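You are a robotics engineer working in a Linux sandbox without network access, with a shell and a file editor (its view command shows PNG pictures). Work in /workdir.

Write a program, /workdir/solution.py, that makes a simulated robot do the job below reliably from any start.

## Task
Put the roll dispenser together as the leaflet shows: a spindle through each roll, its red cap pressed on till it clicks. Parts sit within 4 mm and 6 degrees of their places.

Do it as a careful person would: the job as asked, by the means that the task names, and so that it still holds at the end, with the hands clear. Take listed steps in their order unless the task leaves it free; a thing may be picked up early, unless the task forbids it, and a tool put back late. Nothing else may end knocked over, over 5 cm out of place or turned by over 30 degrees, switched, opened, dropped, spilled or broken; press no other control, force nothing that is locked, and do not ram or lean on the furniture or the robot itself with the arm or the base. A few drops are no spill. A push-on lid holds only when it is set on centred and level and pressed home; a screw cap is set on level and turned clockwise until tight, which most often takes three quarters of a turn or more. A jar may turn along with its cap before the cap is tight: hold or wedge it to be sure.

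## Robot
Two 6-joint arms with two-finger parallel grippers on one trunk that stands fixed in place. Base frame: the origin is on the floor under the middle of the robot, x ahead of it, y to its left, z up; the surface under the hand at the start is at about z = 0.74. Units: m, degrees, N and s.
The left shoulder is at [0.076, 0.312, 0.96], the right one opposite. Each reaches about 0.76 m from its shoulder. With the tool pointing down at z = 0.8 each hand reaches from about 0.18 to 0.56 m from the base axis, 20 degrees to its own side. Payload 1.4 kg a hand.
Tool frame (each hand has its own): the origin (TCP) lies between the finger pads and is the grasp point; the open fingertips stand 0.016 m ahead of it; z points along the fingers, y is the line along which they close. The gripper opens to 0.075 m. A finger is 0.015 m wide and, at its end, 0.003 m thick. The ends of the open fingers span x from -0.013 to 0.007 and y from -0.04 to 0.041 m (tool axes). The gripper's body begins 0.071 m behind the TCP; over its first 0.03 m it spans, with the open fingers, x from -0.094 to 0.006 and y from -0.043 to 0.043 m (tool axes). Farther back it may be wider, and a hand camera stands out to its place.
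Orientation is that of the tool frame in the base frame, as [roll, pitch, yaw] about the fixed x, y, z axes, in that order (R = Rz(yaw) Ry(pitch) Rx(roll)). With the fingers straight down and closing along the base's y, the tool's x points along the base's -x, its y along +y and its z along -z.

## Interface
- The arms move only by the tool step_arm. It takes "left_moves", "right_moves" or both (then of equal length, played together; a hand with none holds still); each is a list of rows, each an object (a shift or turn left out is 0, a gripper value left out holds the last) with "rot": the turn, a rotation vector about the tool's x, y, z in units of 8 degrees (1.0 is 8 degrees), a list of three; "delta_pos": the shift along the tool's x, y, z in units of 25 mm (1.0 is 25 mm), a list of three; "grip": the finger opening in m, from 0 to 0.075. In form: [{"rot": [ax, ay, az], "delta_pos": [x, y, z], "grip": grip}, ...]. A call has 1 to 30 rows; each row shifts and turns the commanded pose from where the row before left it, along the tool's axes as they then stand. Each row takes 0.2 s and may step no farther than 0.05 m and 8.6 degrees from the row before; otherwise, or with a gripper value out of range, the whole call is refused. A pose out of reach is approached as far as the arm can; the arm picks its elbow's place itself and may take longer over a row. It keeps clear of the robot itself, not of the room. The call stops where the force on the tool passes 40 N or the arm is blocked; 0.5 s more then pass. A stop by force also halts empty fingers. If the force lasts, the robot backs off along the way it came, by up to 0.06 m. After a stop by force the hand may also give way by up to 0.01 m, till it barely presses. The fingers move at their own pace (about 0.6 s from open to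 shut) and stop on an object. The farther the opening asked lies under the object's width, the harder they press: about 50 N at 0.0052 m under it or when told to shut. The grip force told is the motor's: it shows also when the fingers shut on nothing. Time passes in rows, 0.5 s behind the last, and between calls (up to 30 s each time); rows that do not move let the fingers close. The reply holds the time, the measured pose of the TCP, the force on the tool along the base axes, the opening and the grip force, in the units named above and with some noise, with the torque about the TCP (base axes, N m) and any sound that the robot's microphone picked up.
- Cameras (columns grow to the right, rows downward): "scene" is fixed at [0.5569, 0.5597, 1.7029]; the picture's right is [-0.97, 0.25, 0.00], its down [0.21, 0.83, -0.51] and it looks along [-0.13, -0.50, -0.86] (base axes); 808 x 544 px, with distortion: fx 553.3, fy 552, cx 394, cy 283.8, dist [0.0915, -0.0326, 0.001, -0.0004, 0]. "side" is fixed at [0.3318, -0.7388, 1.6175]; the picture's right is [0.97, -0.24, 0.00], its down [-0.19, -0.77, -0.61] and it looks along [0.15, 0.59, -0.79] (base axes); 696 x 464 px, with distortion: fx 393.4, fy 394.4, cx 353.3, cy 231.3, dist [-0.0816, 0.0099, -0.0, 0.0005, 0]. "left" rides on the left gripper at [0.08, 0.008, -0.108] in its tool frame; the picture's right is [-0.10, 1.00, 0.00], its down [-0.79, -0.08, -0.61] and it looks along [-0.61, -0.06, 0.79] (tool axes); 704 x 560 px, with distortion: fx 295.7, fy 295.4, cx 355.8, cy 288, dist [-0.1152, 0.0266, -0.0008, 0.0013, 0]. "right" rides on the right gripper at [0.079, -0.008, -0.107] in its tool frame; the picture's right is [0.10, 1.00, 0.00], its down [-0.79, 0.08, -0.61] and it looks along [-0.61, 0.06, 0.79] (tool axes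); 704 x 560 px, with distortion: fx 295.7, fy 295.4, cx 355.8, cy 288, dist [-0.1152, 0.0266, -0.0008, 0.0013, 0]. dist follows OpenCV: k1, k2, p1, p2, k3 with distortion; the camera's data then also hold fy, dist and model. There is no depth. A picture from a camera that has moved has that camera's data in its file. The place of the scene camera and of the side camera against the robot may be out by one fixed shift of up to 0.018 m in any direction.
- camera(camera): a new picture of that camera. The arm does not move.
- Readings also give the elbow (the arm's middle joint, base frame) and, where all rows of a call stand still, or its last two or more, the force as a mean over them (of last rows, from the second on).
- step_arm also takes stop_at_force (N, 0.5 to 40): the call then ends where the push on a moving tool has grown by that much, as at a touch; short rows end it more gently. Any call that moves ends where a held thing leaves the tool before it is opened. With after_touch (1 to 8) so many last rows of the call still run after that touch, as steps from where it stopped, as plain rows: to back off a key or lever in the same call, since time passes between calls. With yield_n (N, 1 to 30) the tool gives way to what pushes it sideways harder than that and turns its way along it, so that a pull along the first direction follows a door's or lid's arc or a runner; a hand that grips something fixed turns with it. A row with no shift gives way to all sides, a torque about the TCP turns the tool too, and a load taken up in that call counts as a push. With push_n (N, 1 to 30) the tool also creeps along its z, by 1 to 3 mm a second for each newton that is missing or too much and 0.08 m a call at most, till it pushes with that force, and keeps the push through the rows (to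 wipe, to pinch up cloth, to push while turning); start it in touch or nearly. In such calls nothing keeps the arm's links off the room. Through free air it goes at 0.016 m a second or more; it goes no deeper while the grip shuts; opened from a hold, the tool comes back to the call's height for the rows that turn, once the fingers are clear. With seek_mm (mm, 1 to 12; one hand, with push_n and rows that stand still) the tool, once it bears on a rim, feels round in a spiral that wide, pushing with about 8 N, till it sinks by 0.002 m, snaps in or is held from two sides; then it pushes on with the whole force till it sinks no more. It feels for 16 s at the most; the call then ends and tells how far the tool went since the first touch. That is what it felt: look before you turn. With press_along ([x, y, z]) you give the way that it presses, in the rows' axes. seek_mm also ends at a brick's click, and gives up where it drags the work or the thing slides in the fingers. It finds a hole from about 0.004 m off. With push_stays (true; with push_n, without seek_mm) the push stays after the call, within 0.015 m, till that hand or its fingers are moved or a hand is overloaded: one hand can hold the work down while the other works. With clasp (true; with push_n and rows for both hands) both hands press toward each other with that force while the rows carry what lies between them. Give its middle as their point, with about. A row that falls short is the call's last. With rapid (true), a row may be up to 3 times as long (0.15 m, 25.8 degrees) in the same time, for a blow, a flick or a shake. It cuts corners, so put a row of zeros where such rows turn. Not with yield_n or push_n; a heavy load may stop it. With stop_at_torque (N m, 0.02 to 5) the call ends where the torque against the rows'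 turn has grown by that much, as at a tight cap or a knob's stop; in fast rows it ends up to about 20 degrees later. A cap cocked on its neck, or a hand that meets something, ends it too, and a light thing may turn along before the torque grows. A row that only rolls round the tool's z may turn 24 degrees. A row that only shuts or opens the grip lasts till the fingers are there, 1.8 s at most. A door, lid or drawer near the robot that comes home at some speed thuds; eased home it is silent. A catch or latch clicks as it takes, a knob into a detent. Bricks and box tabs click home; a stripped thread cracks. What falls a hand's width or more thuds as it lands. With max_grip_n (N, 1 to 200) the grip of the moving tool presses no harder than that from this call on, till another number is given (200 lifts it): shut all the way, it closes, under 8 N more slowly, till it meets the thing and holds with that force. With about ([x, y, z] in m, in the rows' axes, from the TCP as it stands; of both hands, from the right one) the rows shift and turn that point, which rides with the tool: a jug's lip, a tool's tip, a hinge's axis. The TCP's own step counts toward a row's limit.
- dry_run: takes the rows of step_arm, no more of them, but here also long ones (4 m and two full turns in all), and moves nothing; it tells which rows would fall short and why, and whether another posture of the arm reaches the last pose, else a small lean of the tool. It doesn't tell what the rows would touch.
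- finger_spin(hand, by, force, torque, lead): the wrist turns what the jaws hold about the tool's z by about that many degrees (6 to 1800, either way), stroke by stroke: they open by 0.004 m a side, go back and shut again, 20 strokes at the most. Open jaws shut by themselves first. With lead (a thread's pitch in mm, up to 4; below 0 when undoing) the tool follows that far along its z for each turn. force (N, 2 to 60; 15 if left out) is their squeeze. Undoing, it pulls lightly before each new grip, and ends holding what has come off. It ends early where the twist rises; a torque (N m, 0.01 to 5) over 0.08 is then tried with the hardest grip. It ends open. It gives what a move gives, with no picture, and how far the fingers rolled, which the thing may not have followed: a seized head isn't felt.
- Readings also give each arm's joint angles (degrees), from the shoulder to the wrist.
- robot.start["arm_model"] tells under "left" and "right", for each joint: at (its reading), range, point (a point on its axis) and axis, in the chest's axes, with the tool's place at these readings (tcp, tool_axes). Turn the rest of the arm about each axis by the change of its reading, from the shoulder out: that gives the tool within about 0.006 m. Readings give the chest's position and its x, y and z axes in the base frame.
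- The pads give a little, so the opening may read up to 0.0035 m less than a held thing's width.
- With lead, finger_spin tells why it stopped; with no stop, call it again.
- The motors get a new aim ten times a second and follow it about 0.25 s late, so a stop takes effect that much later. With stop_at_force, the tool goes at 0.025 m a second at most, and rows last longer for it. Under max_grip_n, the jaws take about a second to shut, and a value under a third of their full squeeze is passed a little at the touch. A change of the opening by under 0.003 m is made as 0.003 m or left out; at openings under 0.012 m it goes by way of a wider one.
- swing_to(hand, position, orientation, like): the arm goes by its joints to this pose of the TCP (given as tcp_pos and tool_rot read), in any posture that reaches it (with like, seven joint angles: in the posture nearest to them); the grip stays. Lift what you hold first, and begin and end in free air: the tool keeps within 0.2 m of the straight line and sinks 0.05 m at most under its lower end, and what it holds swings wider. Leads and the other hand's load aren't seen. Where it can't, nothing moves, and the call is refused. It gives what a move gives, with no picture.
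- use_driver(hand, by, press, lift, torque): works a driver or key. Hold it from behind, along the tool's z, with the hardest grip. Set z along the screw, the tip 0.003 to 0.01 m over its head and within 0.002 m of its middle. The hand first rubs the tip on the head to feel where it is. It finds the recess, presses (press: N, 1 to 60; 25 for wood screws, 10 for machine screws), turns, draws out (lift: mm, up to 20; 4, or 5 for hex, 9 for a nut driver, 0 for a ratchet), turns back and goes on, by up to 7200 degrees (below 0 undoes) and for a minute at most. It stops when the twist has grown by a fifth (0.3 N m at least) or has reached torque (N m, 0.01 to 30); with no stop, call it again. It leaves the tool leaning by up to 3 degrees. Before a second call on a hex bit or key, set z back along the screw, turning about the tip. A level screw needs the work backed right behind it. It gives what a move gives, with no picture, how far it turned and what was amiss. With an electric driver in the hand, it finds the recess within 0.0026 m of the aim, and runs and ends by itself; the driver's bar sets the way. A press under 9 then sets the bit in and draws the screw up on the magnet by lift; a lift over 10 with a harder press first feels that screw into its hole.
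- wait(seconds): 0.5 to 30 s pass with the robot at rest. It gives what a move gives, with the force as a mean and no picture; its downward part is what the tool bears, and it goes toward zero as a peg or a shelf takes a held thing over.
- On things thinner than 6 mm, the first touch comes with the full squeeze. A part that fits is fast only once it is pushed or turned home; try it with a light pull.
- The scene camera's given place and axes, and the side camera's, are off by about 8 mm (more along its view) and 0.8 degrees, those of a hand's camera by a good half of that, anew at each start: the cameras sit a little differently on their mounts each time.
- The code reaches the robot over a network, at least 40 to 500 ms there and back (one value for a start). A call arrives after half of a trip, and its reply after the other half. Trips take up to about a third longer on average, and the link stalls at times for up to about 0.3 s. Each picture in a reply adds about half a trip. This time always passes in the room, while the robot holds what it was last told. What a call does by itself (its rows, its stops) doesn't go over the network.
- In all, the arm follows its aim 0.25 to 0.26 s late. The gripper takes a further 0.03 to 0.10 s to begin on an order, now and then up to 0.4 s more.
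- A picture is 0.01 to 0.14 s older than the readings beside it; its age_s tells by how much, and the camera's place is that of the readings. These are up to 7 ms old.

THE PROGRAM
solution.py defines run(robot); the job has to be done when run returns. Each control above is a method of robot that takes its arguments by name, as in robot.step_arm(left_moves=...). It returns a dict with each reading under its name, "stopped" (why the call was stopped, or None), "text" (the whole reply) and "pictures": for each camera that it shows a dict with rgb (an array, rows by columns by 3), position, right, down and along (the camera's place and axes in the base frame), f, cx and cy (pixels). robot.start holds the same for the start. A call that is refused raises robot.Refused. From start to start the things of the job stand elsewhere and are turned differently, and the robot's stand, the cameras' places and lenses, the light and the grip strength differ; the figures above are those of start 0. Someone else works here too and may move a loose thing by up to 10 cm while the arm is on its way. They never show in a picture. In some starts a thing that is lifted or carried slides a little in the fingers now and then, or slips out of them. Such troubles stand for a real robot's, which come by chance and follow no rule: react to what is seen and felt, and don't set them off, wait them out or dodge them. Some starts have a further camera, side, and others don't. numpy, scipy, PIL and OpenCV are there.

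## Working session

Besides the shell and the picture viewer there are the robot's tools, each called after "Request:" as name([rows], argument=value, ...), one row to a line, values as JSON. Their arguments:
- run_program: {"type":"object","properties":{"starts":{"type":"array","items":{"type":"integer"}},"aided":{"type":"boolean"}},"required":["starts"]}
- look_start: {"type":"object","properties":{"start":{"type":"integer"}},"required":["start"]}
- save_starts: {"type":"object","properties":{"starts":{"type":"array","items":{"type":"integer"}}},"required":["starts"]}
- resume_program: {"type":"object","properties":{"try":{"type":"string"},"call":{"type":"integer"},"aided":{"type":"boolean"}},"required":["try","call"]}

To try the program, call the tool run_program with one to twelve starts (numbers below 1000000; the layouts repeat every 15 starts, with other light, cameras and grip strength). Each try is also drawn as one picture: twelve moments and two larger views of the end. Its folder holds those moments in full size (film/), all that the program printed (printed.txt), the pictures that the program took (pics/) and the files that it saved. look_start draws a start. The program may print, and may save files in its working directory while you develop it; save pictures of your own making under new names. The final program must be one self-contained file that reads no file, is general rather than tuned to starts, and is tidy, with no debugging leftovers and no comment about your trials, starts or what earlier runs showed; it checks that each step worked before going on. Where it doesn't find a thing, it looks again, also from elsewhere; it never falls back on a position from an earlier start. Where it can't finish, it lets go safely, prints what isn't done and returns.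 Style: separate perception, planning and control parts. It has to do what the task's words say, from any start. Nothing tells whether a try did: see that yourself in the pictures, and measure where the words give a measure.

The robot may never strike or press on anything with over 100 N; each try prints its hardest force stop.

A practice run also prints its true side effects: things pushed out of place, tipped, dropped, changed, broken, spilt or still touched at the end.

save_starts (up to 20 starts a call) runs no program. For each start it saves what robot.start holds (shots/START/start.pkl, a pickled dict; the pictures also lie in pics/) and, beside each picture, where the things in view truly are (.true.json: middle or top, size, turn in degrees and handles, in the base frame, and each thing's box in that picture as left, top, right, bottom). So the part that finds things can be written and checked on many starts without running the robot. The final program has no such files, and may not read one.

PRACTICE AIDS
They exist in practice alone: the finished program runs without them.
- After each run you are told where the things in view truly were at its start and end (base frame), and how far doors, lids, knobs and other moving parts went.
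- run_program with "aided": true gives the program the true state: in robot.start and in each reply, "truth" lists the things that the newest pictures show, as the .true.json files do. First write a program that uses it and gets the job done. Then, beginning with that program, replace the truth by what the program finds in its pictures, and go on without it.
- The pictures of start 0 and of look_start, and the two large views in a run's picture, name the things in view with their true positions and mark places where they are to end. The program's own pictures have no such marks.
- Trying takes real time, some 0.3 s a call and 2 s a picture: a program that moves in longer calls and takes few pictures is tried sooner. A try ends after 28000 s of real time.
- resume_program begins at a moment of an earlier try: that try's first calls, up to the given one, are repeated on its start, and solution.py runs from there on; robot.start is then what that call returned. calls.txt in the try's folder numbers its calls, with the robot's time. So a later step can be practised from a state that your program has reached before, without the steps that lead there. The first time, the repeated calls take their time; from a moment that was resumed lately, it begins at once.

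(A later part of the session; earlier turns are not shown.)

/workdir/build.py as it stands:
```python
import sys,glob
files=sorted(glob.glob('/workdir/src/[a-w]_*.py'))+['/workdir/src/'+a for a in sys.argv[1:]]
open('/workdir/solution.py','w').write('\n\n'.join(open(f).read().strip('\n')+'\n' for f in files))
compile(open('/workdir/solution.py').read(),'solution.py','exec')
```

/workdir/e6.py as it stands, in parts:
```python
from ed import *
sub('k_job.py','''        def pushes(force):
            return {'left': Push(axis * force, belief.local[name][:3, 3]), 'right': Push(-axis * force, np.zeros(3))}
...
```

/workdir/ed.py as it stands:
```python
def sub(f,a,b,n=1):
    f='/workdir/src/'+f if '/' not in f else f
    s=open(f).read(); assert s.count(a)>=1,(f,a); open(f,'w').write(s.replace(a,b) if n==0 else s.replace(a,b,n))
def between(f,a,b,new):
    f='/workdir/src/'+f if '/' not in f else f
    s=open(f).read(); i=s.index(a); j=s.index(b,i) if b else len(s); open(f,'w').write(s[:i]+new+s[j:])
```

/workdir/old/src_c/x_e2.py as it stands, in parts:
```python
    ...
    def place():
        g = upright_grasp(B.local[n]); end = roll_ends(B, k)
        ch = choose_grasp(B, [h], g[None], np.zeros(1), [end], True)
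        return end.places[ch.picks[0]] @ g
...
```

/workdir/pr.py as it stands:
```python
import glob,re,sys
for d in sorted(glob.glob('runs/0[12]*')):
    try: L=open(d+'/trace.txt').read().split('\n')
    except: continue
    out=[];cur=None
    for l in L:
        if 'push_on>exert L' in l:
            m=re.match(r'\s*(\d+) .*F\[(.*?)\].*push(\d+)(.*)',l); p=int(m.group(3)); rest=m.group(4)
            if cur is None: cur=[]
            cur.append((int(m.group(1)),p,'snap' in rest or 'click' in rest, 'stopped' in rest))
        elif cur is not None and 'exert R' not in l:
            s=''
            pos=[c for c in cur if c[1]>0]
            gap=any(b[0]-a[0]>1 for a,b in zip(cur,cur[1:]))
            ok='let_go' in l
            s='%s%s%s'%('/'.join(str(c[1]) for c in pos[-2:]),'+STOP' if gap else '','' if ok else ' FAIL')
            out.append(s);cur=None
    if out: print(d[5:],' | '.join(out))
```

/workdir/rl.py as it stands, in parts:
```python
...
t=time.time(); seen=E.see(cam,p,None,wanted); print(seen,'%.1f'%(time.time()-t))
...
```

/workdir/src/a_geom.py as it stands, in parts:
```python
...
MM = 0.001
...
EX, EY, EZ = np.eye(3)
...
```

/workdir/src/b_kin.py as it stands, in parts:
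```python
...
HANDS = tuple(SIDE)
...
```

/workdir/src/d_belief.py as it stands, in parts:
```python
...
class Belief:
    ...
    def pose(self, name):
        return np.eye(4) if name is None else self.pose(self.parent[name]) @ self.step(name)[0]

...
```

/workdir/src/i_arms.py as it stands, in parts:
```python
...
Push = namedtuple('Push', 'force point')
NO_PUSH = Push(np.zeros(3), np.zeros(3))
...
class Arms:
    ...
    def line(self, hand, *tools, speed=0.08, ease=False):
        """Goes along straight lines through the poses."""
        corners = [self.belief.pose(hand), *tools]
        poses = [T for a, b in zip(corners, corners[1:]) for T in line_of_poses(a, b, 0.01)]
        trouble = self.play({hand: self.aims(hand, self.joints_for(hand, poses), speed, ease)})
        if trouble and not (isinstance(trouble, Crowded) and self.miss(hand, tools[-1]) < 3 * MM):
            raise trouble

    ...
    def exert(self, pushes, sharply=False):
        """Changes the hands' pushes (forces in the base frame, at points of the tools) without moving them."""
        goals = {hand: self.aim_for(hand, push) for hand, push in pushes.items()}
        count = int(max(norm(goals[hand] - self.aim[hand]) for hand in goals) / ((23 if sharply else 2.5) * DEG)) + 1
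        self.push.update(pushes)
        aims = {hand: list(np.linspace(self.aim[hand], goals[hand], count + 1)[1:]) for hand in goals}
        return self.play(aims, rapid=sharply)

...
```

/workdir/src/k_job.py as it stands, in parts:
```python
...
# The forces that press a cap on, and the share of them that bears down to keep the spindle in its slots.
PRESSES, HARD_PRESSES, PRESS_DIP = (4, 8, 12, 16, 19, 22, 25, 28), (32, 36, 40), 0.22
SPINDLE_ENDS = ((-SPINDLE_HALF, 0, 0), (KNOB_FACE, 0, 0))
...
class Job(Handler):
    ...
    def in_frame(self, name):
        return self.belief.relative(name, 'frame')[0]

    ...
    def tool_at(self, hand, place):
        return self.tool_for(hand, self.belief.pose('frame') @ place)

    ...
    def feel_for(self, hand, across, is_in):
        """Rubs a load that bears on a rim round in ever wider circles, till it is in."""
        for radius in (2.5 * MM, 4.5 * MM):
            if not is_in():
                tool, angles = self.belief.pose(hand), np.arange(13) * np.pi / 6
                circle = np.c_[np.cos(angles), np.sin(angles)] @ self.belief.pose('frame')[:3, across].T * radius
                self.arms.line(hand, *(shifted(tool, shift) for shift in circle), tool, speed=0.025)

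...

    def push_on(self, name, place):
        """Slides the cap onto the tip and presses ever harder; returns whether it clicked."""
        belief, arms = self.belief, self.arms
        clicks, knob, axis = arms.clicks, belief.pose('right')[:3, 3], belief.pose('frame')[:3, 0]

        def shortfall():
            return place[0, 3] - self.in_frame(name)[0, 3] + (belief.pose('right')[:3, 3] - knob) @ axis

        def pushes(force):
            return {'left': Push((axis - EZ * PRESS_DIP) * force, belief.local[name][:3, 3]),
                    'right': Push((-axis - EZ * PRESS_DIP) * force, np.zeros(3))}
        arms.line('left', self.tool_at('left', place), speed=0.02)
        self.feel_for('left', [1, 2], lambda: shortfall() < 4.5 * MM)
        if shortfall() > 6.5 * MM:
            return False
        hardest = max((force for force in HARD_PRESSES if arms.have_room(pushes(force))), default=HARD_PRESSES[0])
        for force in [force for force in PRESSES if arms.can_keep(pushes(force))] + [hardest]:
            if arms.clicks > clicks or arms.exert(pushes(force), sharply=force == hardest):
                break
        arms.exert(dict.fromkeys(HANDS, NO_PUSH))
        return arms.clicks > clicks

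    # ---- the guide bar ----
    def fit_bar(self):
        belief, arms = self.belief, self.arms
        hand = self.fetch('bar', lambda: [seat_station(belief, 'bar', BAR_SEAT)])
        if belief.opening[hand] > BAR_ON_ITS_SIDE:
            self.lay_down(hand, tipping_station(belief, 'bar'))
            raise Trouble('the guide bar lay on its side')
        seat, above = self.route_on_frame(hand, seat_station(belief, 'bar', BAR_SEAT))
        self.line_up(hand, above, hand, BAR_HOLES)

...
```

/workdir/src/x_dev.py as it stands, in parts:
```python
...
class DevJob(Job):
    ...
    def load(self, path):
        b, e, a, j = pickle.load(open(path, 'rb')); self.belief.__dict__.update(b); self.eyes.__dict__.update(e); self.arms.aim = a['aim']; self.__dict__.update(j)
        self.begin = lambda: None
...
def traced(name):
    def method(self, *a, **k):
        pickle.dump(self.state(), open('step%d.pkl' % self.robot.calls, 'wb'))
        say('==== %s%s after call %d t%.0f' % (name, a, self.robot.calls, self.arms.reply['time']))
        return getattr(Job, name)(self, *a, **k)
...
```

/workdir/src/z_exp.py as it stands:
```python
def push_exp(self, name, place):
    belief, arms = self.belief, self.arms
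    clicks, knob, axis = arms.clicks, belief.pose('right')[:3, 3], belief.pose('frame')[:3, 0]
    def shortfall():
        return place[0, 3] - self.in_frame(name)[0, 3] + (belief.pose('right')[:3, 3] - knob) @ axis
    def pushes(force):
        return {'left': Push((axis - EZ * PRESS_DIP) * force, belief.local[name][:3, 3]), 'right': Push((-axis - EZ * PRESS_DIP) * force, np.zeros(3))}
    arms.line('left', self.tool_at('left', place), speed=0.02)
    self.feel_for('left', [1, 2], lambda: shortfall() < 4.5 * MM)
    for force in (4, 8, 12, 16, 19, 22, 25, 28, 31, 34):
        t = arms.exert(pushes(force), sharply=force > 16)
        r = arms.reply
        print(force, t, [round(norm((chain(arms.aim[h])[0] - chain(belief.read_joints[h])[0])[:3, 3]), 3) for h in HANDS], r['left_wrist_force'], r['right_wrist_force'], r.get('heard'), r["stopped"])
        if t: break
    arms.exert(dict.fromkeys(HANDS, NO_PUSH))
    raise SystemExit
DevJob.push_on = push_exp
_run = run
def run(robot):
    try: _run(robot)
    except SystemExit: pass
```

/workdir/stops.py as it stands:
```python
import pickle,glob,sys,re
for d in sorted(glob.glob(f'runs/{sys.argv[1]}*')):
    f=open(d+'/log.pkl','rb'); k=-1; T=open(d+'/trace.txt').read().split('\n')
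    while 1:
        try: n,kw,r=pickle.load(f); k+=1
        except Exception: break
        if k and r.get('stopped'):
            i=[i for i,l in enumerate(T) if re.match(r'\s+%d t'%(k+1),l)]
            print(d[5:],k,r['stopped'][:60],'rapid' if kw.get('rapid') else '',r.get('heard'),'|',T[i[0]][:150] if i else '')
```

```bash
cd /workdir; cat > e7.py <<'EOF'
from ed import *
between('k_job.py','    def push_on(self, name, place):','    # ---- the guide bar ----','''    def push_on(self, name, place):
        """Slides the cap onto the tip and presses ever harder; returns whether it clicked.

        The robot keeps up only so much of a push, so the last resort is a short sharp one.
        """
        belief, arms = self.belief, self.arms
        clicks, knob, axis = arms.clicks, belief.pose('right')[:3, 3], belief.pose('frame')[:3, 0]

        def shortfall():
            return place[0, 3] - self.in_frame(name)[0, 3] + (belief.pose('right')[:3, 3] - knob) @ axis

        def pushes(force):
            return {'left': Push((axis - EZ * PRESS_DIP) * force, belief.local[name][:3, 3]),
                    'right': Push((-axis - EZ * PRESS_DIP) * force, np.zeros(3))}

        def press(*forces):
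            for force in forces:
                if arms.clicks > clicks or arms.exert(pushes(force), sharply=force in HARD_PRESSES):
                    break
            arms.exert(dict.fromkeys(HANDS, NO_PUSH))
            return arms.clicks > clicks

        def most(forces, is_possible):
            return max((force for force in forces if is_possible(pushes(force))), default=forces[0])
        arms.line('left', self.tool_at('left', place), speed=0.02)
        self.feel_for('left', [1, 2], lambda: shortfall() < 4.5 * MM)
        if shortfall() > 6.5 * MM:
            return arms.clicks > clicks
        return press(*PRESSES) or press(most(PRESSES, arms.can_keep), most(HARD_PRESSES, arms.have_room))

''')
sub('k_job.py','(4, 8, 12, 16, 19, 22, 25, 28), (32','(4, 8, 12, 16, 19, 22, 25, 28, 31), (32')
EOF
cat ed.py; python3 e7.py; sed -n '/def press_cap/,/def fit_bar/p' src/k_job.py; cat rl.py
```

```text
def sub(f,a,b,n=1):
    f='/workdir/src/'+f if '/' not in f else f
    s=open(f).read(); assert s.count(a)>=1,(f,a); open(f,'w').write(s.replace(a,b) if n==0 else s.replace(a,b,n))
def between(f,a,b,new):
    f='/workdir/src/'+f if '/' not in f else f
    s=open(f).read(); i=s.index(a); j=s.index(b,i) if b else len(s); open(f,'w').write(s[:i]+new+s[j:])
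    def press_cap(self, name, cradle, spindle):
        """Returns whether the cap clicked on; the left hand has then let go of it."""
        belief, arms = self.belief, self.arms
        home, start, above = self.route_on_frame('left', cap_station(belief, name, cradle))
        self.go('left', self.tool_at('left', above), beside_other=True)
        for aside, up in ((0, 0), (0, 0), (0, 3), (0, -3), (3, 0), (-3, 0)):
            arms.line('left', self.tool_at('left', start), speed=0.05, ease=True)
            seen = self.look('left', ['frame'])
            if name not in seen or not seen & {'frame', *belief.children('frame')}:
                break
            x = self.in_frame(spindle)[0, 3]
            tip = on_axis(cradle, x - SPINDLE_HALF)[:3, 3] + np.array([0, aside, up]) * MM
            near, on = (pose(tip + EX * way, home[:3, :3]) for way in (-CAP_HALF - 0.006, -0.001))
            arms.line('left', self.tool_at('left', near), speed=0.03)
            self.settle_load('left', near, 0.8 * MM)
            if self.push_on(name, on):
                self.fix_to_frame(name, on_axis(cradle, x + CAP_HOME - SPINDLE_HOME))
                self.let_go('left', END_RELEASE)
                return True
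            arms.line('left', self.tool_at('left', start), speed=0.05, ease=True)
            arms.drop_stale_lead('left')
            arms.line('left', self.tool_at('left', start), self.tool_at('left', above), speed=0.05)
        arms.line('left', self.tool_at('left', above), speed=0.05)
        return False

    def push_on(self, name, place):
        """Slides the cap onto the tip and presses ever harder; returns whether it clicked.

        The robot keeps up only so much of a push, so the last resort is a short sharp one.
        """
        belief, arms = self.belief, self.arms
        clicks, knob, axis = arms.clicks, belief.pose('right')[:3, 3], belief.pose('frame')[:3, 0]

        def shortfall():
            return place[0, 3] - self.in_frame(name)[0, 3] + (belief.pose('right')[:3, 3] - knob) @ axis

        def pushes(force):
            return {'left': Push((axis - EZ * PRESS_DIP) * force, belief.local[name][:3, 3]),
                    'right': Push((-axis - EZ * PRESS_DIP) * force, np.zeros(3))}

        def press(*forces):
            for force in forces:
                if arms.clicks > clicks or arms.exert(pushes(force), sharply=force in HARD_PRESSES):
                    break
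            arms.exert(dict.fromkeys(HANDS, NO_PUSH))
            return arms.clicks > clicks

        def most(forces, is_possible):
            return max((force for force in forces if is_possible(pushes(force))), default=forces[0])
        arms.line('left', self.tool_at('left', place), speed=0.02)
        self.feel_for('left', [1, 2], lambda: shortfall() < 4.5 * MM)
        if shortfall() > 6.5 * MM:
            return arms.clicks > clicks
        return press(*PRESSES) or press(most(PRESSES, arms.can_keep), most(HARD_PRESSES, arms.have_room))

    # ---- the guide bar ----
    def fit_bar(self):
# replay a look: rl.py run call [who] ; draws before/after
from dev import *
run,call=sys.argv[1],int(sys.argv[2]); who=sys.argv[3].split(',') if len(sys.argv)>3 else True
d=glob.glob(f'runs/{run}*')[0]
def entry(d,call):
    f=open(d+'/log.pkl','rb')
    for k in range(call+1): e=pickle.load(f)
    return e
name,kw,r=entry(d,call); cam=kw['camera']; p=r['pictures'][cam]
B,E=load_state(f'{d}/pre{call}.pkl'); wanted=pickle.load(open(f'{d}/pre{call}.pkl','rb'))[-1]
wanted=os.environ["W"].split(",") if "W" in os.environ else wanted
chatty(E,who)
t=time.time(); seen=E.see(cam,p,None,wanted); print(seen,'%.1f'%(time.time()-t))
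for n in B.children('frame'): print(n,B.local[n][:3,3]/MM)
cv2.imwrite('v/a.png',drawn(B,E,cam,p,z=float(os.environ.get('Z',1.6))))
```

```bash
cd /workdir; python3 build.py x_dev.py; python3 rl.py 025_start95 35 "cap 2" 2>&1 | tail -20 | cut -c1-220; python3 - <<'EOF'
import pickle
f=open('/workdir/runs/025_start95/log.pkl','rb')
for k in range(45):
    e=pickle.load(f)
    if k in(16,33,35,44): print(k,[(t['centre'],t['yaw'],t['tilt']) for t in e[2]['truth'] if t['name']=='end cap'])
EOF
```

```text
    cap 2 left sd1.4 49 m0.65 c0.50 e16 sh0.64 surp 4.7 [269.03 -53.7  779.35] -71
    cap 2 left sd8.8 54 m0.50 c1.00 e8 sh0.72 surp 37.0 [271.77 -63.45 774.86] -71
    cap 2 left sd1.4 49 m0.63 c0.50 e15 sh0.64 surp 4.6 [267.87 -52.57 780.15] -71
    cap 2 left sd8.8 54 m0.52 c1.00 e10 sh0.72 surp 37.4 [270.44 -62.29 775.73] -72
{'spindle 2', 'green roll', 'leaflet', 'frame'} 5.0
green roll [ 0.95 76.61 34.46]
white roll [-1.86 16.4  35.  ]
brown roll [ -1.84 -44.93  35.3 ]
spindle 1 [  4.52 -44.4   35.85]
spindle 2 [ 4.21 15.66 34.97]
spindle 3 [ 4.43 76.26 35.86]
16 [([0.345, 0.057, 0.754], -23.0, 90), ([0.262, -0.052, 0.779], 19.0, 90), ([0.571, 0.088, 0.754], -6.0, 90)]
33 [([0.345, 0.057, 0.754], -23.0, 90), ([0.262, -0.052, 0.78], -7.0, 85), ([0.571, 0.088, 0.754], -6.0, 90)]
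35 [([0.345, 0.057, 0.754], -23.0, 90), ([0.262, -0.052, 0.779], -7.0, 85), ([0.571, 0.088, 0.754], -6.0, 90)]
44 [([0.345, 0.057, 0.754], -23.0, 90), ([0.275, 0.152, 0.802], -28.0, 84), ([0.571, 0.088, 0.754], -6.0, 90)]
```

View /workdir/v/a.png

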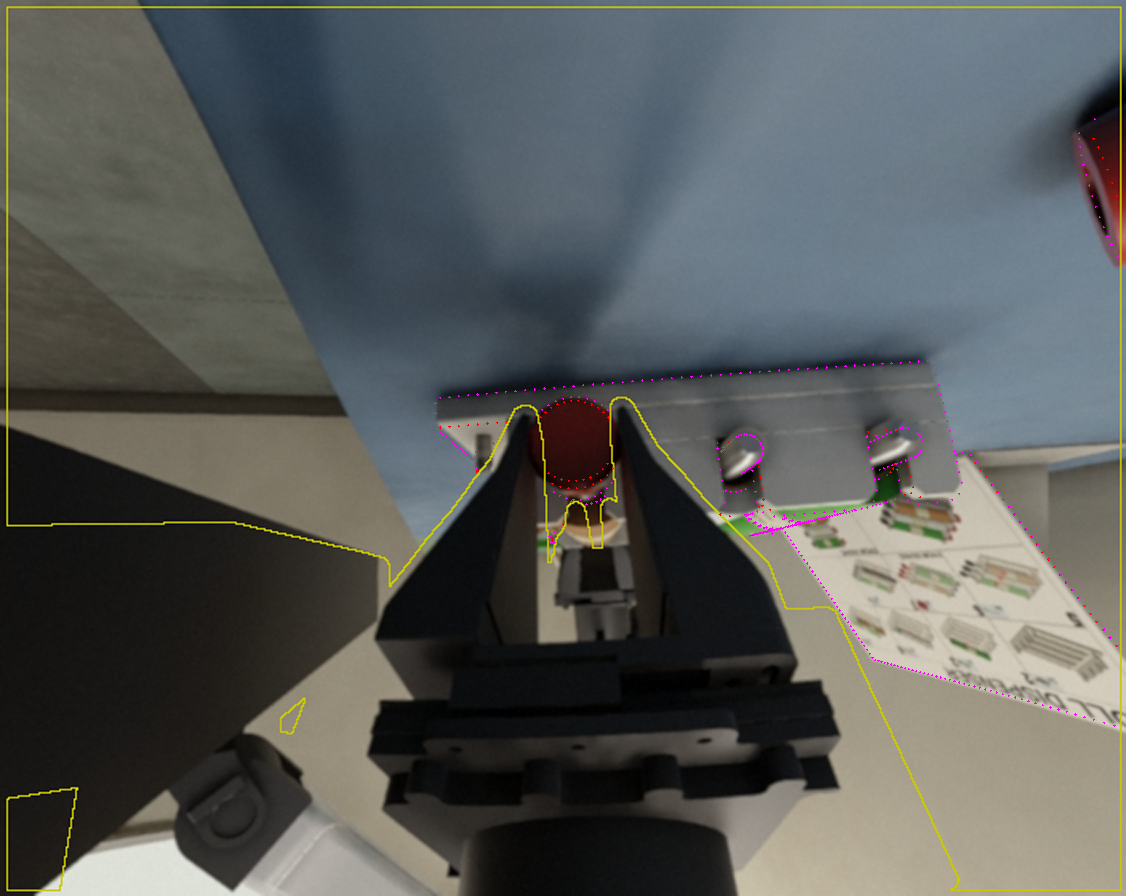

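```bash
cd /workdir; rm src/z_exp.py; python3 chk.py 025; cat fall.sh; ./fall.sh 2>&1 | tail -20 | cut -c1-200; cp -r src old/src_n; python3 build.py x_dev.py
```

```text
025_start95 n 10 worst 2.2 | baki 0.1,-0.6 | clin -0.3,1.1 | food -0.5,0.5 | spin 1.8,0.6 | spin 0.7,0.4 | spin 0.6,-0.2 | bar 0.6,0.7 | cap 0.2,0.3 | cap 2.2,0.1 | cap 0.3,0.7
#!/bin/bash
# usage: fall.sh [jitter]
j=${1:-0}
(python3 fake.py 0 0.$j 2.$j 4.$j 6.$j 8.$j 10.$j 12.$j > f0.txt 2>&1 ) & python3 fake.py 0 1.$j 3.$j 5.$j 7.$j 9.$j 11.$j 13.$j 14.$j > f1.txt 2>&1; wait; grep -hv "put together" f0.txt f1.txt | cut -c1-330 | uniq -c
      1 == 0: t 521 calls 264 pics 51 compute 24 (worst 13.4) real~25 min frame [395.  40.] -84 takes 15 
      1 == 2: t 487 calls 250 pics 48 compute 17 (worst 9.5) real~23 min frame [365.  40.] -84 takes 14 {('fit_bar', 'bar', 'frame'): -0.9}
      1 == 4: t 550 calls 278 pics 54 compute 20 (worst 10.1) real~26 min frame [ 455. -160.] -96 takes 16 
      1 == 6: t 514 calls 261 pics 51 compute 19 (worst 8.0) real~24 min frame [365. 240.] -72 takes 15 {('fit_bar', 'bar', 'frame'): -0.9}
      1 == 8: t 608 calls 302 pics 59 compute 31 (worst 12.1) real~28 min frame [425. 340.] -108 takes 18 
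      1 == 10: t 615 calls 303 pics 60 compute 21 (worst 7.3) real~29 min frame [365. 340.] -96 takes 18 
      1 == 12: t 481 calls 250 pics 48 compute 17 (worst 8.5) real~23 min frame [380.  60.] -72 takes 14 
      1 == 1: t 570 calls 287 pics 57 compute 20 (worst 8.0) real~27 min frame [440. 300.] -108 takes 17 
      1 == 3: t 533 calls 271 pics 53 compute 19 (worst 7.5) real~25 min frame [350. 120.] -84 takes 15 {('hook', 'right', 'bar'): -1.2, ('fit_bar', 'bar', 'frame'): -0.9}
      1 == 5: t 550 calls 277 pics 53 compute 28 (worst 16.1) real~26 min frame [ 350. -180.] -78 takes 16 
      1 == 7: t 517 calls 264 pics 51 compute 19 (worst 8.1) real~24 min frame [410. 100.] -66 takes 15 
      1 == 9: t 505 calls 261 pics 51 compute 18 (worst 8.6) real~24 min frame [380. 100.] -102 takes 15 
      1 == 11: t 575 calls 287 pics 57 compute 27 (worst 13.1) real~27 min frame [ 365. -220.] -114 takes 17 {('shift', 'right', 'table'): -0.2}
      1 == 13: t 477 calls 250 pics 48 compute 15 (worst 7.3) real~23 min frame [425. 100.] -78 takes 14 {('fit_bar', 'bar', 'frame'): -0.1}
      1 == 14: t 615 calls 308 pics 60 compute 20 (worst 9.3) real~29 min frame [ 470. -140.] -96 takes 18 {('fit_bar', 'bar', 'frame'): -0.7}
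```

Request:
run_program(starts=[110,104,106,96,97,98], aided=true)

```text
start 110: the program ran to its end; ended at 713 s after 392 calls; force stops 0; side effects: none; picture: runs/028_start110/film.png
truly, at the start (base frame, m): dispenser frame middle [0.359, -0.227, 0.769], turned 93.0 degrees; baking paper refill middle [0.553, -0.114, 0.762], turned -92.0 degrees; cling film refill middle [0.62, -0.061, 0.762], turned -91.0 degrees; food bag refill middle [0.466, 0.202, 0.762], turned -178.0 degrees; spindle middle [0.351, -0.517, 0.761], turned -24.0 degrees; spindle middle [0.406, -0.541, 0.761], turned -24.0 degrees; spindle middle [0.461, -0.566, 0.761], turned -24.0 degrees; guide bar middle [0.542, -0.806, 0.751], turned 177.0 degrees; end cap middle [0.345, 0.057, 0.754], turned -23.0 degrees; end cap middle [0.445, 0.137, 0.754], turned 17.0 degrees; end cap middle [0.571, 0.088, 0.754], turned -6.0 degrees; red label screen middle [0.457, 0.475, 0.746], turned -85.0 degrees; spindle rest middle [0.41, -0.531, 0.752], turned -114.0 degrees; yellow label screen middle [0.542, 0.497, 0.746], turned -93.0 degrees
truly, at the end (base frame, m): dispenser frame middle [0.329, -0.174, 0.769], turned -77.0 degrees; baking paper refill middle [0.286, -0.184, 0.776], turned 103.0 degrees; cling film refill middle [0.345, -0.169, 0.776], turned 103.0 degrees; food bag refill middle [0.403, -0.157, 0.776], turned 102.0 degrees; spindle middle [0.288, -0.188, 0.776], turned 13.0 degrees; spindle middle [0.346, -0.174, 0.776], turned 13.0 degrees; spindle middle [0.404, -0.161, 0.776], turned 13.0 degrees; guide bar middle [0.242, -0.194, 0.765], turned -77.0 degrees; end cap middle [0.317, -0.047, 0.776], turned 13.0 degrees; end cap middle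 [0.375, -0.033, 0.776], turned 13.0 degrees; end cap middle [0.258, -0.06, 0.776], turned 13.0 degrees; spindle rest middle [0.41, -0.531, 0.752], turned -114.0 degrees; red label screen middle [0.457, 0.475, 0.746], turned -85.0 degrees; yellow label screen middle [0.542, 0.497, 0.746], turned -93.0 degrees
truly, parts that move: sample box inner wall turns from 90 (shut) to 0 (open) degrees: -0 at the start, -0 to -0 on the way, -0 at the end
Setback Trouble('the left hand did not get hold of the cap 1') call 309
The dispenser is put together.

start 104: the program ran to its end; ended at 716 s after 449 calls; force stops 1, the hardest at 48 N; side effects: none; picture: runs/028_start104/film.png
truly, at the start (base frame, m): dispenser frame middle [0.553, -0.21, 0.769], turned -97.0 degrees; baking paper refill middle [0.493, 0.047, 0.762], turned -107.0 degrees; cling film refill middle [0.694, 0.127, 0.762], turned -113.0 degrees; food bag refill middle [0.34, -0.191, 0.762], turned -67.0 degrees; spindle middle [0.41, -0.535, 0.761], turned 30.0 degrees; spindle middle [0.462, -0.504, 0.761], turned 30.0 degrees; spindle middle [0.514, -0.474, 0.761], turned 30.0 degrees; guide bar middle [0.525, -0.737, 0.751], turned 20.0 degrees; end cap middle [0.427, 0.182, 0.754], turned 27.0 degrees; end cap middle [0.484, 0.297, 0.754], turned 29.0 degrees; end cap middle [0.397, 0.096, 0.754], turned -15.0 degrees; spindle rest middle [0.456, -0.495, 0.752], turned -60.0 degrees; red label screen middle [0.457, 0.575, 0.746], turned -85.0 degrees; yellow label screen middle [0.542, 0.597, 0.746], turned -93.0 degrees
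truly, at the end (base frame, m): dispenser frame middle [0.345, -0.163, 0.769], turned -70.0 degrees; baking paper refill middle [0.303, -0.178, 0.776], turned -70.0 degrees; cling film refill middle [0.36, -0.158, 0.776], turned 109.0 degrees; food bag refill middle [0.416, -0.137, 0.776], turned 110.0 degrees; spindle middle [0.305, -0.182, 0.776], turned 20.0 degrees; spindle middle [0.362, -0.162, 0.776], turned 20.0 degrees; spindle middle [0.418, -0.141, 0.776], turned -160.0 degrees; guide bar middle [0.261, -0.194, 0.765], turned 110.0 degrees; end cap middle [0.374, -0.018, 0.776], turned -160.0 degrees; end cap middle [0.318, -0.038, 0.776], turned 20.0 degrees; end cap middle [0.26, -0.059, 0.776], turned 20.0 degrees; spindle rest middle [0.456, -0.495, 0.752], turned -60.0 degrees; red label screen middle [0.457, 0.575, 0.746], turned -85.0 degrees; yellow label screen middle [0.542, 0.597, 0.746], turned -93.0 degrees
truly, parts that move: sample box inner wall turns from 90 (shut) to 0 (open) degrees: -0 at the start, -0 to -0 on the way, -0 at the end; sample box wall top turns from 90 (shut) to 0 (open) degrees: -0 at the start, -0 to -0 on the way, -0 at the end
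Setback Trouble('the brown roll is no longer in the left hand') call 98
The dispenser is put together.

start 106: the program ran to its end; ended at 653 s after 358 calls; force stops 0; side effects: none; picture: runs/028_start106/film.png
truly, at the start (base frame, m): dispenser frame middle [0.512, 0.25, 0.769], turned -85.0 degrees; baking paper refill middle [0.25, 0.682, 0.762], turned -90.0 degrees; cling film refill middle [0.271, 0.342, 0.762], turned 72.0 degrees; food bag refill middle [0.561, 0.514, 0.762], turned -73.0 degrees; spindle middle [0.299, -0.072, 0.761], turned 32.0 degrees; spindle middle [0.35, -0.04, 0.761], turned 32.0 degrees; spindle middle [0.401, -0.008, 0.761], turned 32.0 degrees; guide bar middle [0.511, -0.253, 0.751], turned -14.0 degrees; end cap middle [0.378, 0.642, 0.754], turned 11.0 degrees; end cap middle [0.5, 0.701, 0.754], turned -4.0 degrees; end cap middle [0.444, 0.674, 0.754], turned -19.0 degrees; foil sample middle [0.248, -0.549, 0.751], turned -2.0 degrees; paper sample middle [0.423, -0.554, 0.751], turned 3.0 degrees; spindle rest middle [0.344, -0.031, 0.752], turned -58.0 degrees; sample box inner wall middle [0.338, -0.669, 0.741], turned to -0.0 degrees (shut 90.0, open 0.0); sample box wall top middle [0.338, -0.7, 0.741], turned to -0.0 degrees (shut 90.0, open 0.0)
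truly, at the end (base frame, m): dispenser frame middle [0.46, 0.299, 0.769], turned -105.0 degrees; baking paper refill middle [0.418, 0.31, 0.776], turned 75.0 degrees; cling film refill middle [0.475, 0.294, 0.776], turned -106.0 degrees; food bag refill middle [0.534, 0.28, 0.776], turned 75.0 degrees; spindle middle [0.532, 0.275, 0.776], turned 165.0 degrees; spindle middle [0.474, 0.291, 0.776], turned 165.0 degrees; spindle middle [0.417, 0.307, 0.776], turned -15.0 degrees; guide bar middle [0.374, 0.323, 0.765], turned 75.0 degrees; end cap middle [0.451, 0.433, 0.776], turned -15.0 degrees; end cap middle [0.508, 0.417, 0.776], turned 165.0 degrees; end cap middle [0.566, 0.402, 0.776], turned 164.0 degrees; foil sample middle [0.248, -0.549, 0.751], turned -2.0 degrees; paper sample middle [0.423, -0.554, 0.751], turned 3.0 degrees; sample box inner wall middle [0.338, -0.669, 0.741], turned to -0.0 degrees (shut 90.0, open 0.0); sample box wall top middle [0.338, -0.7, 0.741], turned to -0.0 degrees (shut 90.0, open 0.0); sample box front wall middle [0.338, -0.731, 0.741], turned to -0.0 degrees (shut 90.0, open 0.0)
truly, parts that move: sample box inner wall turns from 90 (shut) to 0 (open) degrees: -0 at the start, -0 to -0 on the way, -0 at the end; sample box wall top turns from 90 (shut) to 0 (open) degrees: -0 at the start, -0 to -0 on the way, -0 at the end; sample box front wall turns from 90 (shut) to 0 (open) degrees: -0 at the start, -0 to -0 on the way, -0 at the end; sample box right front ear turns from 90 (shut) to 0 (open) degrees: -0 at the start, -0 to -0 on the way, -0 at the end
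The dispenser is put together.

start 96: the program ran to its end; ended at 576 s after 363 calls; force stops 0; side effects: none; picture: runs/028_start96/film.png
truly, at the start (base frame, m): dispenser frame middle [0.53, 0.171, 0.769], turned -94.0 degrees; baking paper refill middle [0.519, 0.413, 0.762], turned -86.0 degrees; cling film refill middle [0.676, 0.454, 0.762], turned -53.0 degrees; food bag refill middle [0.32, 0.315, 0.762], turned 86.0 degrees; spindle middle [0.401, -0.125, 0.761], turned 8.0 degrees; spindle middle [0.461, -0.117, 0.761], turned 8.0 degrees; spindle middle [0.52, -0.109, 0.761], turned 8.0 degrees; guide bar middle [0.643, -0.167, 0.751], turned -91.0 degrees; end cap middle [0.321, 0.555, 0.754], turned -22.0 degrees; end cap middle [0.321, 0.619, 0.754], turned 15.0 degrees; end cap middle [0.5, 0.619, 0.754], turned 30.0 degrees; foil sample middle [0.298, -0.599, 0.751], turned -2.0 degrees; paper sample middle [0.473, -0.604, 0.751], turned 3.0 degrees; spindle rest middle [0.459, -0.106, 0.752], turned -82.0 degrees; sample box inner wall middle [0.388, -0.719, 0.741], turned to -0.0 degrees (shut 90.0, open 0.0); sample box wall top middle [0.388, -0.75, 0.741], turned to -0.0 degrees (shut 90.0, open 0.0)
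truly, at the end (base frame, m): dispenser frame middle [0.34, 0.233, 0.769], turned -79.0 degrees; baking paper refill middle [0.297, 0.225, 0.776], turned 101.0 degrees; cling film refill middle [0.356, 0.237, 0.776], turned 101.0 degrees; food bag refill middle [0.415, 0.248, 0.776], turned -79.0 degrees; spindle middle [0.356, 0.231, 0.776], turned 11.0 degrees; spindle middle [0.297, 0.22, 0.776], turned 11.0 degrees; spindle middle [0.415, 0.243, 0.776], turned 11.0 degrees; guide bar middle [0.252, 0.216, 0.765], turned -79.0 degrees; end cap middle [0.33, 0.36, 0.776], turned 11.0 degrees; end cap middle [0.39, 0.372, 0.776], turned 11.0 degrees; end cap middle [0.272, 0.349, 0.776], turned 11.0 degrees; foil sample middle [0.298, -0.599, 0.751], turned -2.0 degrees; paper sample middle [0.473, -0.604, 0.751], turned 3.0 degrees; sample box inner wall middle [0.388, -0.719, 0.741], turned to -0.0 degrees (shut 90.0, open 0.0); sample box wall top middle [0.388, -0.75, 0.741], turned to -0.0 degrees (shut 90.0, open 0.0); sample box right front ear middle [0.251, -0.782, 0.741], turned to -0.0 degrees (shut 90.0, open 0.0)
truly, parts that move: sample box inner wall turns from 90 (shut) to 0 (open) degrees: -0 at the start, -0 to -0 on the way, -0 at the end; sample box wall top turns from 90 (shut) to 0 (open) degrees: -0 at the start, -0 to -0 on the way, -0 at the end; sample box right front ear turns from 90 (shut) to 0 (open) degrees: -0 at the start, -0 to -0 on the way, -0 at the end; sample box front wall turns from 90 (shut) to 0 (open) degrees: -0 at the start, -0 to -0 on the way, -0 at the end
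The dispenser is put together.

start 97: the program ran to its end; ended at 718 s after 433 calls; force stops 0; side effects: none; picture: runs/028_start97/film.png
truly, at the start (base frame, m): dispenser frame middle [0.534, 0.027, 0.769], turned -89.0 degrees; baking paper refill middle [0.553, 0.294, 0.762], turned -73.0 degrees; cling film refill middle [0.713, 0.355, 0.762], turned 105.0 degrees; food bag refill middle [0.419, 0.291, 0.762], turned -111.0 degrees; spindle middle [0.45, -0.252, 0.761], turned 2.0 degrees; spindle middle [0.51, -0.25, 0.761], turned 2.0 degrees; spindle middle [0.57, -0.248, 0.761], turned 2.0 degrees; guide bar middle [0.426, -0.439, 0.751], turned -4.0 degrees; end cap middle [0.39, 0.435, 0.754], turned -7.0 degrees; end cap middle [0.443, 0.444, 0.754], turned 10.0 degrees; end cap middle [0.611, 0.448, 0.754], turned 16.0 degrees; spindle rest middle [0.509, -0.239, 0.752], turned -88.0 degrees
truly, at the end (base frame, m): dispenser frame middle [0.415, 0.106, 0.769], turned -72.0 degrees; baking paper refill middle [0.373, 0.094, 0.776], turned 108.0 degrees; cling film refill middle [0.43, 0.113, 0.776], turned -72.0 degrees; food bag refill middle [0.487, 0.131, 0.776], turned -72.0 degrees; spindle middle [0.374, 0.089, 0.776], turned 18.0 degrees; spindle middle [0.431, 0.107, 0.776], turned -162.0 degrees; spindle middle [0.488, 0.126, 0.776], turned -162.0 degrees; guide bar middle [0.33, 0.079, 0.765], turned 108.0 degrees; end cap middle [0.39, 0.232, 0.776], turned 18.0 degrees; end cap middle [0.333, 0.213, 0.776], turned 18.0 degrees; end cap middle [0.446, 0.25, 0.776], turned 18.0 degrees; spindle rest middle [0.509, -0.239, 0.752], turned -88.0 degrees; foil sample middle [0.348, -0.749, 0.751],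 turned -2.0 degrees
truly, parts that move: sample box inner wall turns from 90 (shut) to 0 (open) degrees: -0 at the start, -0 to -0 on the way, -0 at the end
Setback Trouble('the bar is no longer in the right hand') call 371
Setback Trouble('the bar is no longer in the right hand') call 390
The dispenser is put together.

start 98: the program ran to its end; ended at 817 s after 453 calls; force stops 0; side effects: none; picture: runs/028_start98/film.png
truly, at the start (base frame, m): dispenser frame middle [0.545, 0.224, 0.769], turned 93.0 degrees; baking paper refill middle [0.258, 0.46, 0.762], turned -85.0 degrees; cling film refill middle [0.637, 0.514, 0.762], turned 4.0 degrees; food bag refill middle [0.358, 0.303, 0.762], turned -103.0 degrees; spindle middle [0.383, -0.034, 0.761], turned -31.0 degrees; spindle middle [0.435, -0.065, 0.761], turned -31.0 degrees; spindle middle [0.486, -0.096, 0.761], turned -31.0 degrees; guide bar middle [0.635, -0.317, 0.751], turned 23.0 degrees; end cap middle [0.514, 0.628, 0.754], turned -15.0 degrees; end cap middle [0.452, 0.619, 0.754], turned 19.0 degrees; end cap middle [0.398, 0.606, 0.754], turned 23.0 degrees; spindle rest middle [0.44, -0.055, 0.752], turned -121.0 degrees
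truly, at the end (base frame, m): dispenser frame middle [0.479, 0.303, 0.769], turned -112.0 degrees; baking paper refill middle [0.438, 0.319, 0.776], turned 68.0 degrees; cling film refill middle [0.494, 0.299, 0.776], turned 68.0 degrees; food bag refill middle [0.549, 0.274, 0.776], turned -112.0 degrees; spindle middle [0.492, 0.293, 0.776], turned 159.0 degrees; spindle middle [0.436, 0.315, 0.776], turned -21.0 degrees; spindle middle [0.548, 0.271, 0.776], turned -21.0 degrees; guide bar middle [0.396, 0.336, 0.765], turned 68.0 degrees; end cap middle [0.596, 0.393, 0.776], turned 158.0 degrees; end cap middle [0.54, 0.415, 0.776], turned -21.0 degrees; end cap middle [0.484, 0.437, 0.776], turned -21.0 degrees; foil sample middle [0.298, -0.599, 0.751], turned -2.0 degrees; paper sample middle [0.473, -0.604, 0.751], turned 3.0 degrees; sample box inner wall middle [0.388, -0.719, 0.741], turned to -0.0 degrees (shut 90.0, open 0.0); sample box wall top middle [0.388, -0.75, 0.741], turned to -0.0 degrees (shut 90.0, open 0.0); sample box right front ear middle [0.251, -0.782, 0.741], turned to -0.0 degrees (shut 90.0, open 0.0)
truly, parts that move: sample box inner wall turns from 90 (shut) to 0 (open) degrees: -0 at the start, -0 to -0 on the way, -0 at the end; sample box wall top turns from 90 (shut) to 0 (open) degrees: -0 at the start, -0 to -0 on the way, -0 at the end; sample box front wall turns from 90 (shut) to 0 (open) degrees: -0 at the start, -0 to -0 on the way, -0 at the end; sample box right front ear turns from 90 (shut) to 0 (open) degrees: -0 at the start, -0 to -0 on the way, -0 at the end
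Setback Trouble('the frame cannot be slid to its site') call 55
The dispenser is put together.
```

```bash
cd /workdir; python3 chk.py 028; python3 pr.py | tail -6; python3 stops.py 028; for d in runs/028*; do echo $d; grep "====\|TROUBLE" $d/trace.txt | sed 's/==== //; s/ after call//; s/ t[0-9]*$//' | cut -c1-100 | tr '\n' ';'; echo; done
```

```text
028_start104 n 10 worst 0.9 | baki -0.1,-0.6 | clin 0.4,-0.2 | food -0.5,-0.4 | spin 0.3,-0.1 | spin 0.8,0.3 | spin -0.0,0.1 | bar 0.8,-0.5 | cap 0.4,0.3 | cap 0.2,0.9 | cap 0.4,-0.8
028_start106 n 10 worst 1.0 | baki 0.3,0.6 | clin 0.9,-0.2 | food -0.9,0.4 | spin 0.5,-0.2 | spin 0.1,-0.4 | spin -0.6,0.4 | bar -0.8,-0.3 | cap -0.1,0.5 | cap 0.6,-0.3 | cap -0.0,-0.4
028_start110 n 10 worst 1.5 | baki 0.1,-0.1 | clin -1.3,0.7 | food 0.0,-0.1 | spin 0.5,0.9 | spin -0.2,0.6 | spin 0.1,0.0 | bar 0.0,-0.3 | cap 0.5,0.7 | cap -0.1,0.4 | cap -0.0,0.3
028_start96 n 10 worst 1.4 | baki -0.4,0.3 | clin -0.8,0.5 | food -0.3,0.5 | spin 1.0,-0.7 | spin 0.5,-0.7 | spin 0.6,-0.5 | bar -0.3,-0.6 | cap 0.5,-1.3 | cap 0.2,-0.2 | cap 0.1,-0.4
028_start97 n 10 worst 2.0 | baki -1.9,0.4 | clin -1.9,0.4 | food -1.0,0.2 | spin -0.8,-0.3 | spin 0.1,-0.5 | spin 0.1,-0.4 | bar -1.2,-0.2 | cap -0.5,0.0 | cap -0.4,-0.1 | cap 0.1,-1.2
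028_start98 n 10 worst 1.9 | baki 0.1,-0.0 | clin -1.8,-0.6 | food 1.3,-0.2 | spin 0.5,-0.2 | spin 0.6,-0.4 | spin 0.5,-0.1 | bar -0.3,-0.3 | cap 0.4,-0.1 | cap 0.4,-0.3 | cap 0.5,-0.5
024_start91 12/16+STOP | 12/16 | 8/12
024_start92 12/16 | 12/16 | 12/16
024_start93 16/19 | 12/16 | 19/22+STOP
024_start94 22/25 | 19/22 | 12/16
024_start95 8/12+STOP FAIL | 12/16+STOP FAIL | 12/16 | 8/12+STOP FAIL | 12/16 | 8/12+STOP
025_start95 12/16+STOP FAIL | 12/16+STOP | 12/16 | 12/16
028_start104 97 stopped in row 5 (left hand): the held thing left the tool;   None |   98 t179 fetch>lift>line L n5 at[455  90 827] F[0 0 0] w0.0 lead[0 0 0 0 0 0] push0   
028_start104 388 stopped in row 2 (left hand): the arm was blocked; the comma  None |   389 t622 push_on>press>exert L n2 at[265 -46 785] F[-1  0  0] w26.6 lead[0 0 0 0 0 0] push0 on frame [-127.2  -44.    37. ] [57.3  0.  -0.4]  
028_start104 392 stopped in row 2 (right hand): the force on the tool passed  rapid snap |   393 t628 push_on>press>exert L n2 at[265 -49 789] F[-2  2  3] w26.6 lead[0 0 0 0 0 0] push0 on frame [-124.8  -44.8   41.8] [57.3  0.2 -0.1]  
028_start97 370 stopped in row 5 (right hand): the held thing left the tool;  None |   371 t588 fetch>lift>line R n5 at[ 419 -448  819] F[1 0 0] w0.0 lead[0 0 0 0 0 0] push0   
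028_start97 389 stopped in row 8 (right hand): the held thing left the tool;  None |   390 t632 line_up>go>travel R n17 at[ 470 -210  847] F[-1 -1 -1] w0.0 lead[0 0 0 0 0 0] push0   
runs/028_start104
place_frame() 16;place_frame() 16;place_frame() 30;seat_roll(0,) 47;seat_roll(1,) 66;seat_roll(2,) 90;TROUBLE Trouble('the brown roll is no longer in the left hand') ['attempt', 'method', 'seat_roll', ';look_for_fallen('brown roll',) 103;seat_roll(2,) 107;fit_spindle() 125;fit_spindle() 156;adjust('white roll', 1) 208;fit_spindle() 220;fit_cap() 271;adjust('brown roll', 2) 304;adjust('white roll', 1) 315;fit_cap() 325;fit_cap() 358;fit_bar() 399;inspect() 442;
runs/028_start106
place_frame() 16;place_frame() 16;seat_roll(0,) 29;seat_roll(1,) 47;seat_roll(2,) 62;fit_spindle() 77;fit_spindle() 109;adjust('white roll', 1) 141;fit_spindle() 151;fit_cap() 180;adjust('green roll', 0) 211;fit_cap() 225;fit_cap() 267;fit_bar() 314;inspect() 351;
runs/028_start110
place_frame() 16;place_frame() 16;place_frame() 31;seat_roll(0,) 47;seat_roll(1,) 65;seat_roll(2,) 83;fit_spindle() 99;adjust('brown roll', 2) 135;fit_spindle() 145;adjust('white roll', 1) 180;fit_spindle() 191;adjust('green roll', 0) 226;fit_cap() 236;fit_cap() 268;fit_cap() 295;TROUBLE Trouble('the left hand did not get hold of the cap 1') ['attempt', 'method', 'fit_cap', 'fet;fit_cap() 315;fit_bar() 346;inspect() 385;
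runs/028_start96
place_frame() 16;place_frame() 16;place_frame() 29;seat_roll(0,) 42;seat_roll(1,) 57;seat_roll(2,) 76;adjust('white roll', 1) 96;fit_spindle() 106;fit_spindle() 143;fit_spindle() 177;adjust('green roll', 0) 205;adjust('white roll', 1) 215;fit_cap() 225;fit_cap() 256;fit_cap() 302;fit_bar() 332;inspect() 355;
runs/028_start97
place_frame() 16;place_frame() 16;place_frame() 29;seat_roll(0,) 42;seat_roll(1,) 59;seat_roll(2,) 79;fit_spindle() 95;adjust('brown roll', 2) 124;fit_spindle() 134;adjust('green roll', 0) 169;adjust('white roll', 1) 184;fit_spindle() 195;adjust('green roll', 0) 247;fit_cap() 257;fit_cap() 292;fit_cap() 318;fit_bar() 364;TROUBLE Trouble('the bar is no longer in the right hand') ['attempt', 'method', 'fit_bar', 'fetch', ;look_for_fallen('bar',) 377;fit_bar() 381;TROUBLE Trouble('the bar is no longer in the right hand') ['attempt', 'method', 'fit_bar', 'line_up';look_for_fallen('bar',) 395;fit_bar() 399;inspect() 425;
runs/028_start98
place_frame() 16;place_frame() 16;place_frame() 35;place_frame() 50;TROUBLE Trouble('the frame cannot be slid to its site') ['attempt', 'method', 'place_frame'];place_frame() 62;place_frame() 62;seat_roll(0,) 76;seat_roll(1,) 96;seat_roll(2,) 115;fit_spindle() 132;fit_spindle() 187;fit_spindle() 224;fit_cap() 260;adjust('green roll', 0) 293;fit_cap() 305;fit_cap() 336;adjust('green roll', 0) 382;fit_bar() 394;adjust('green roll', 0) 434;inspect() 446;
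```

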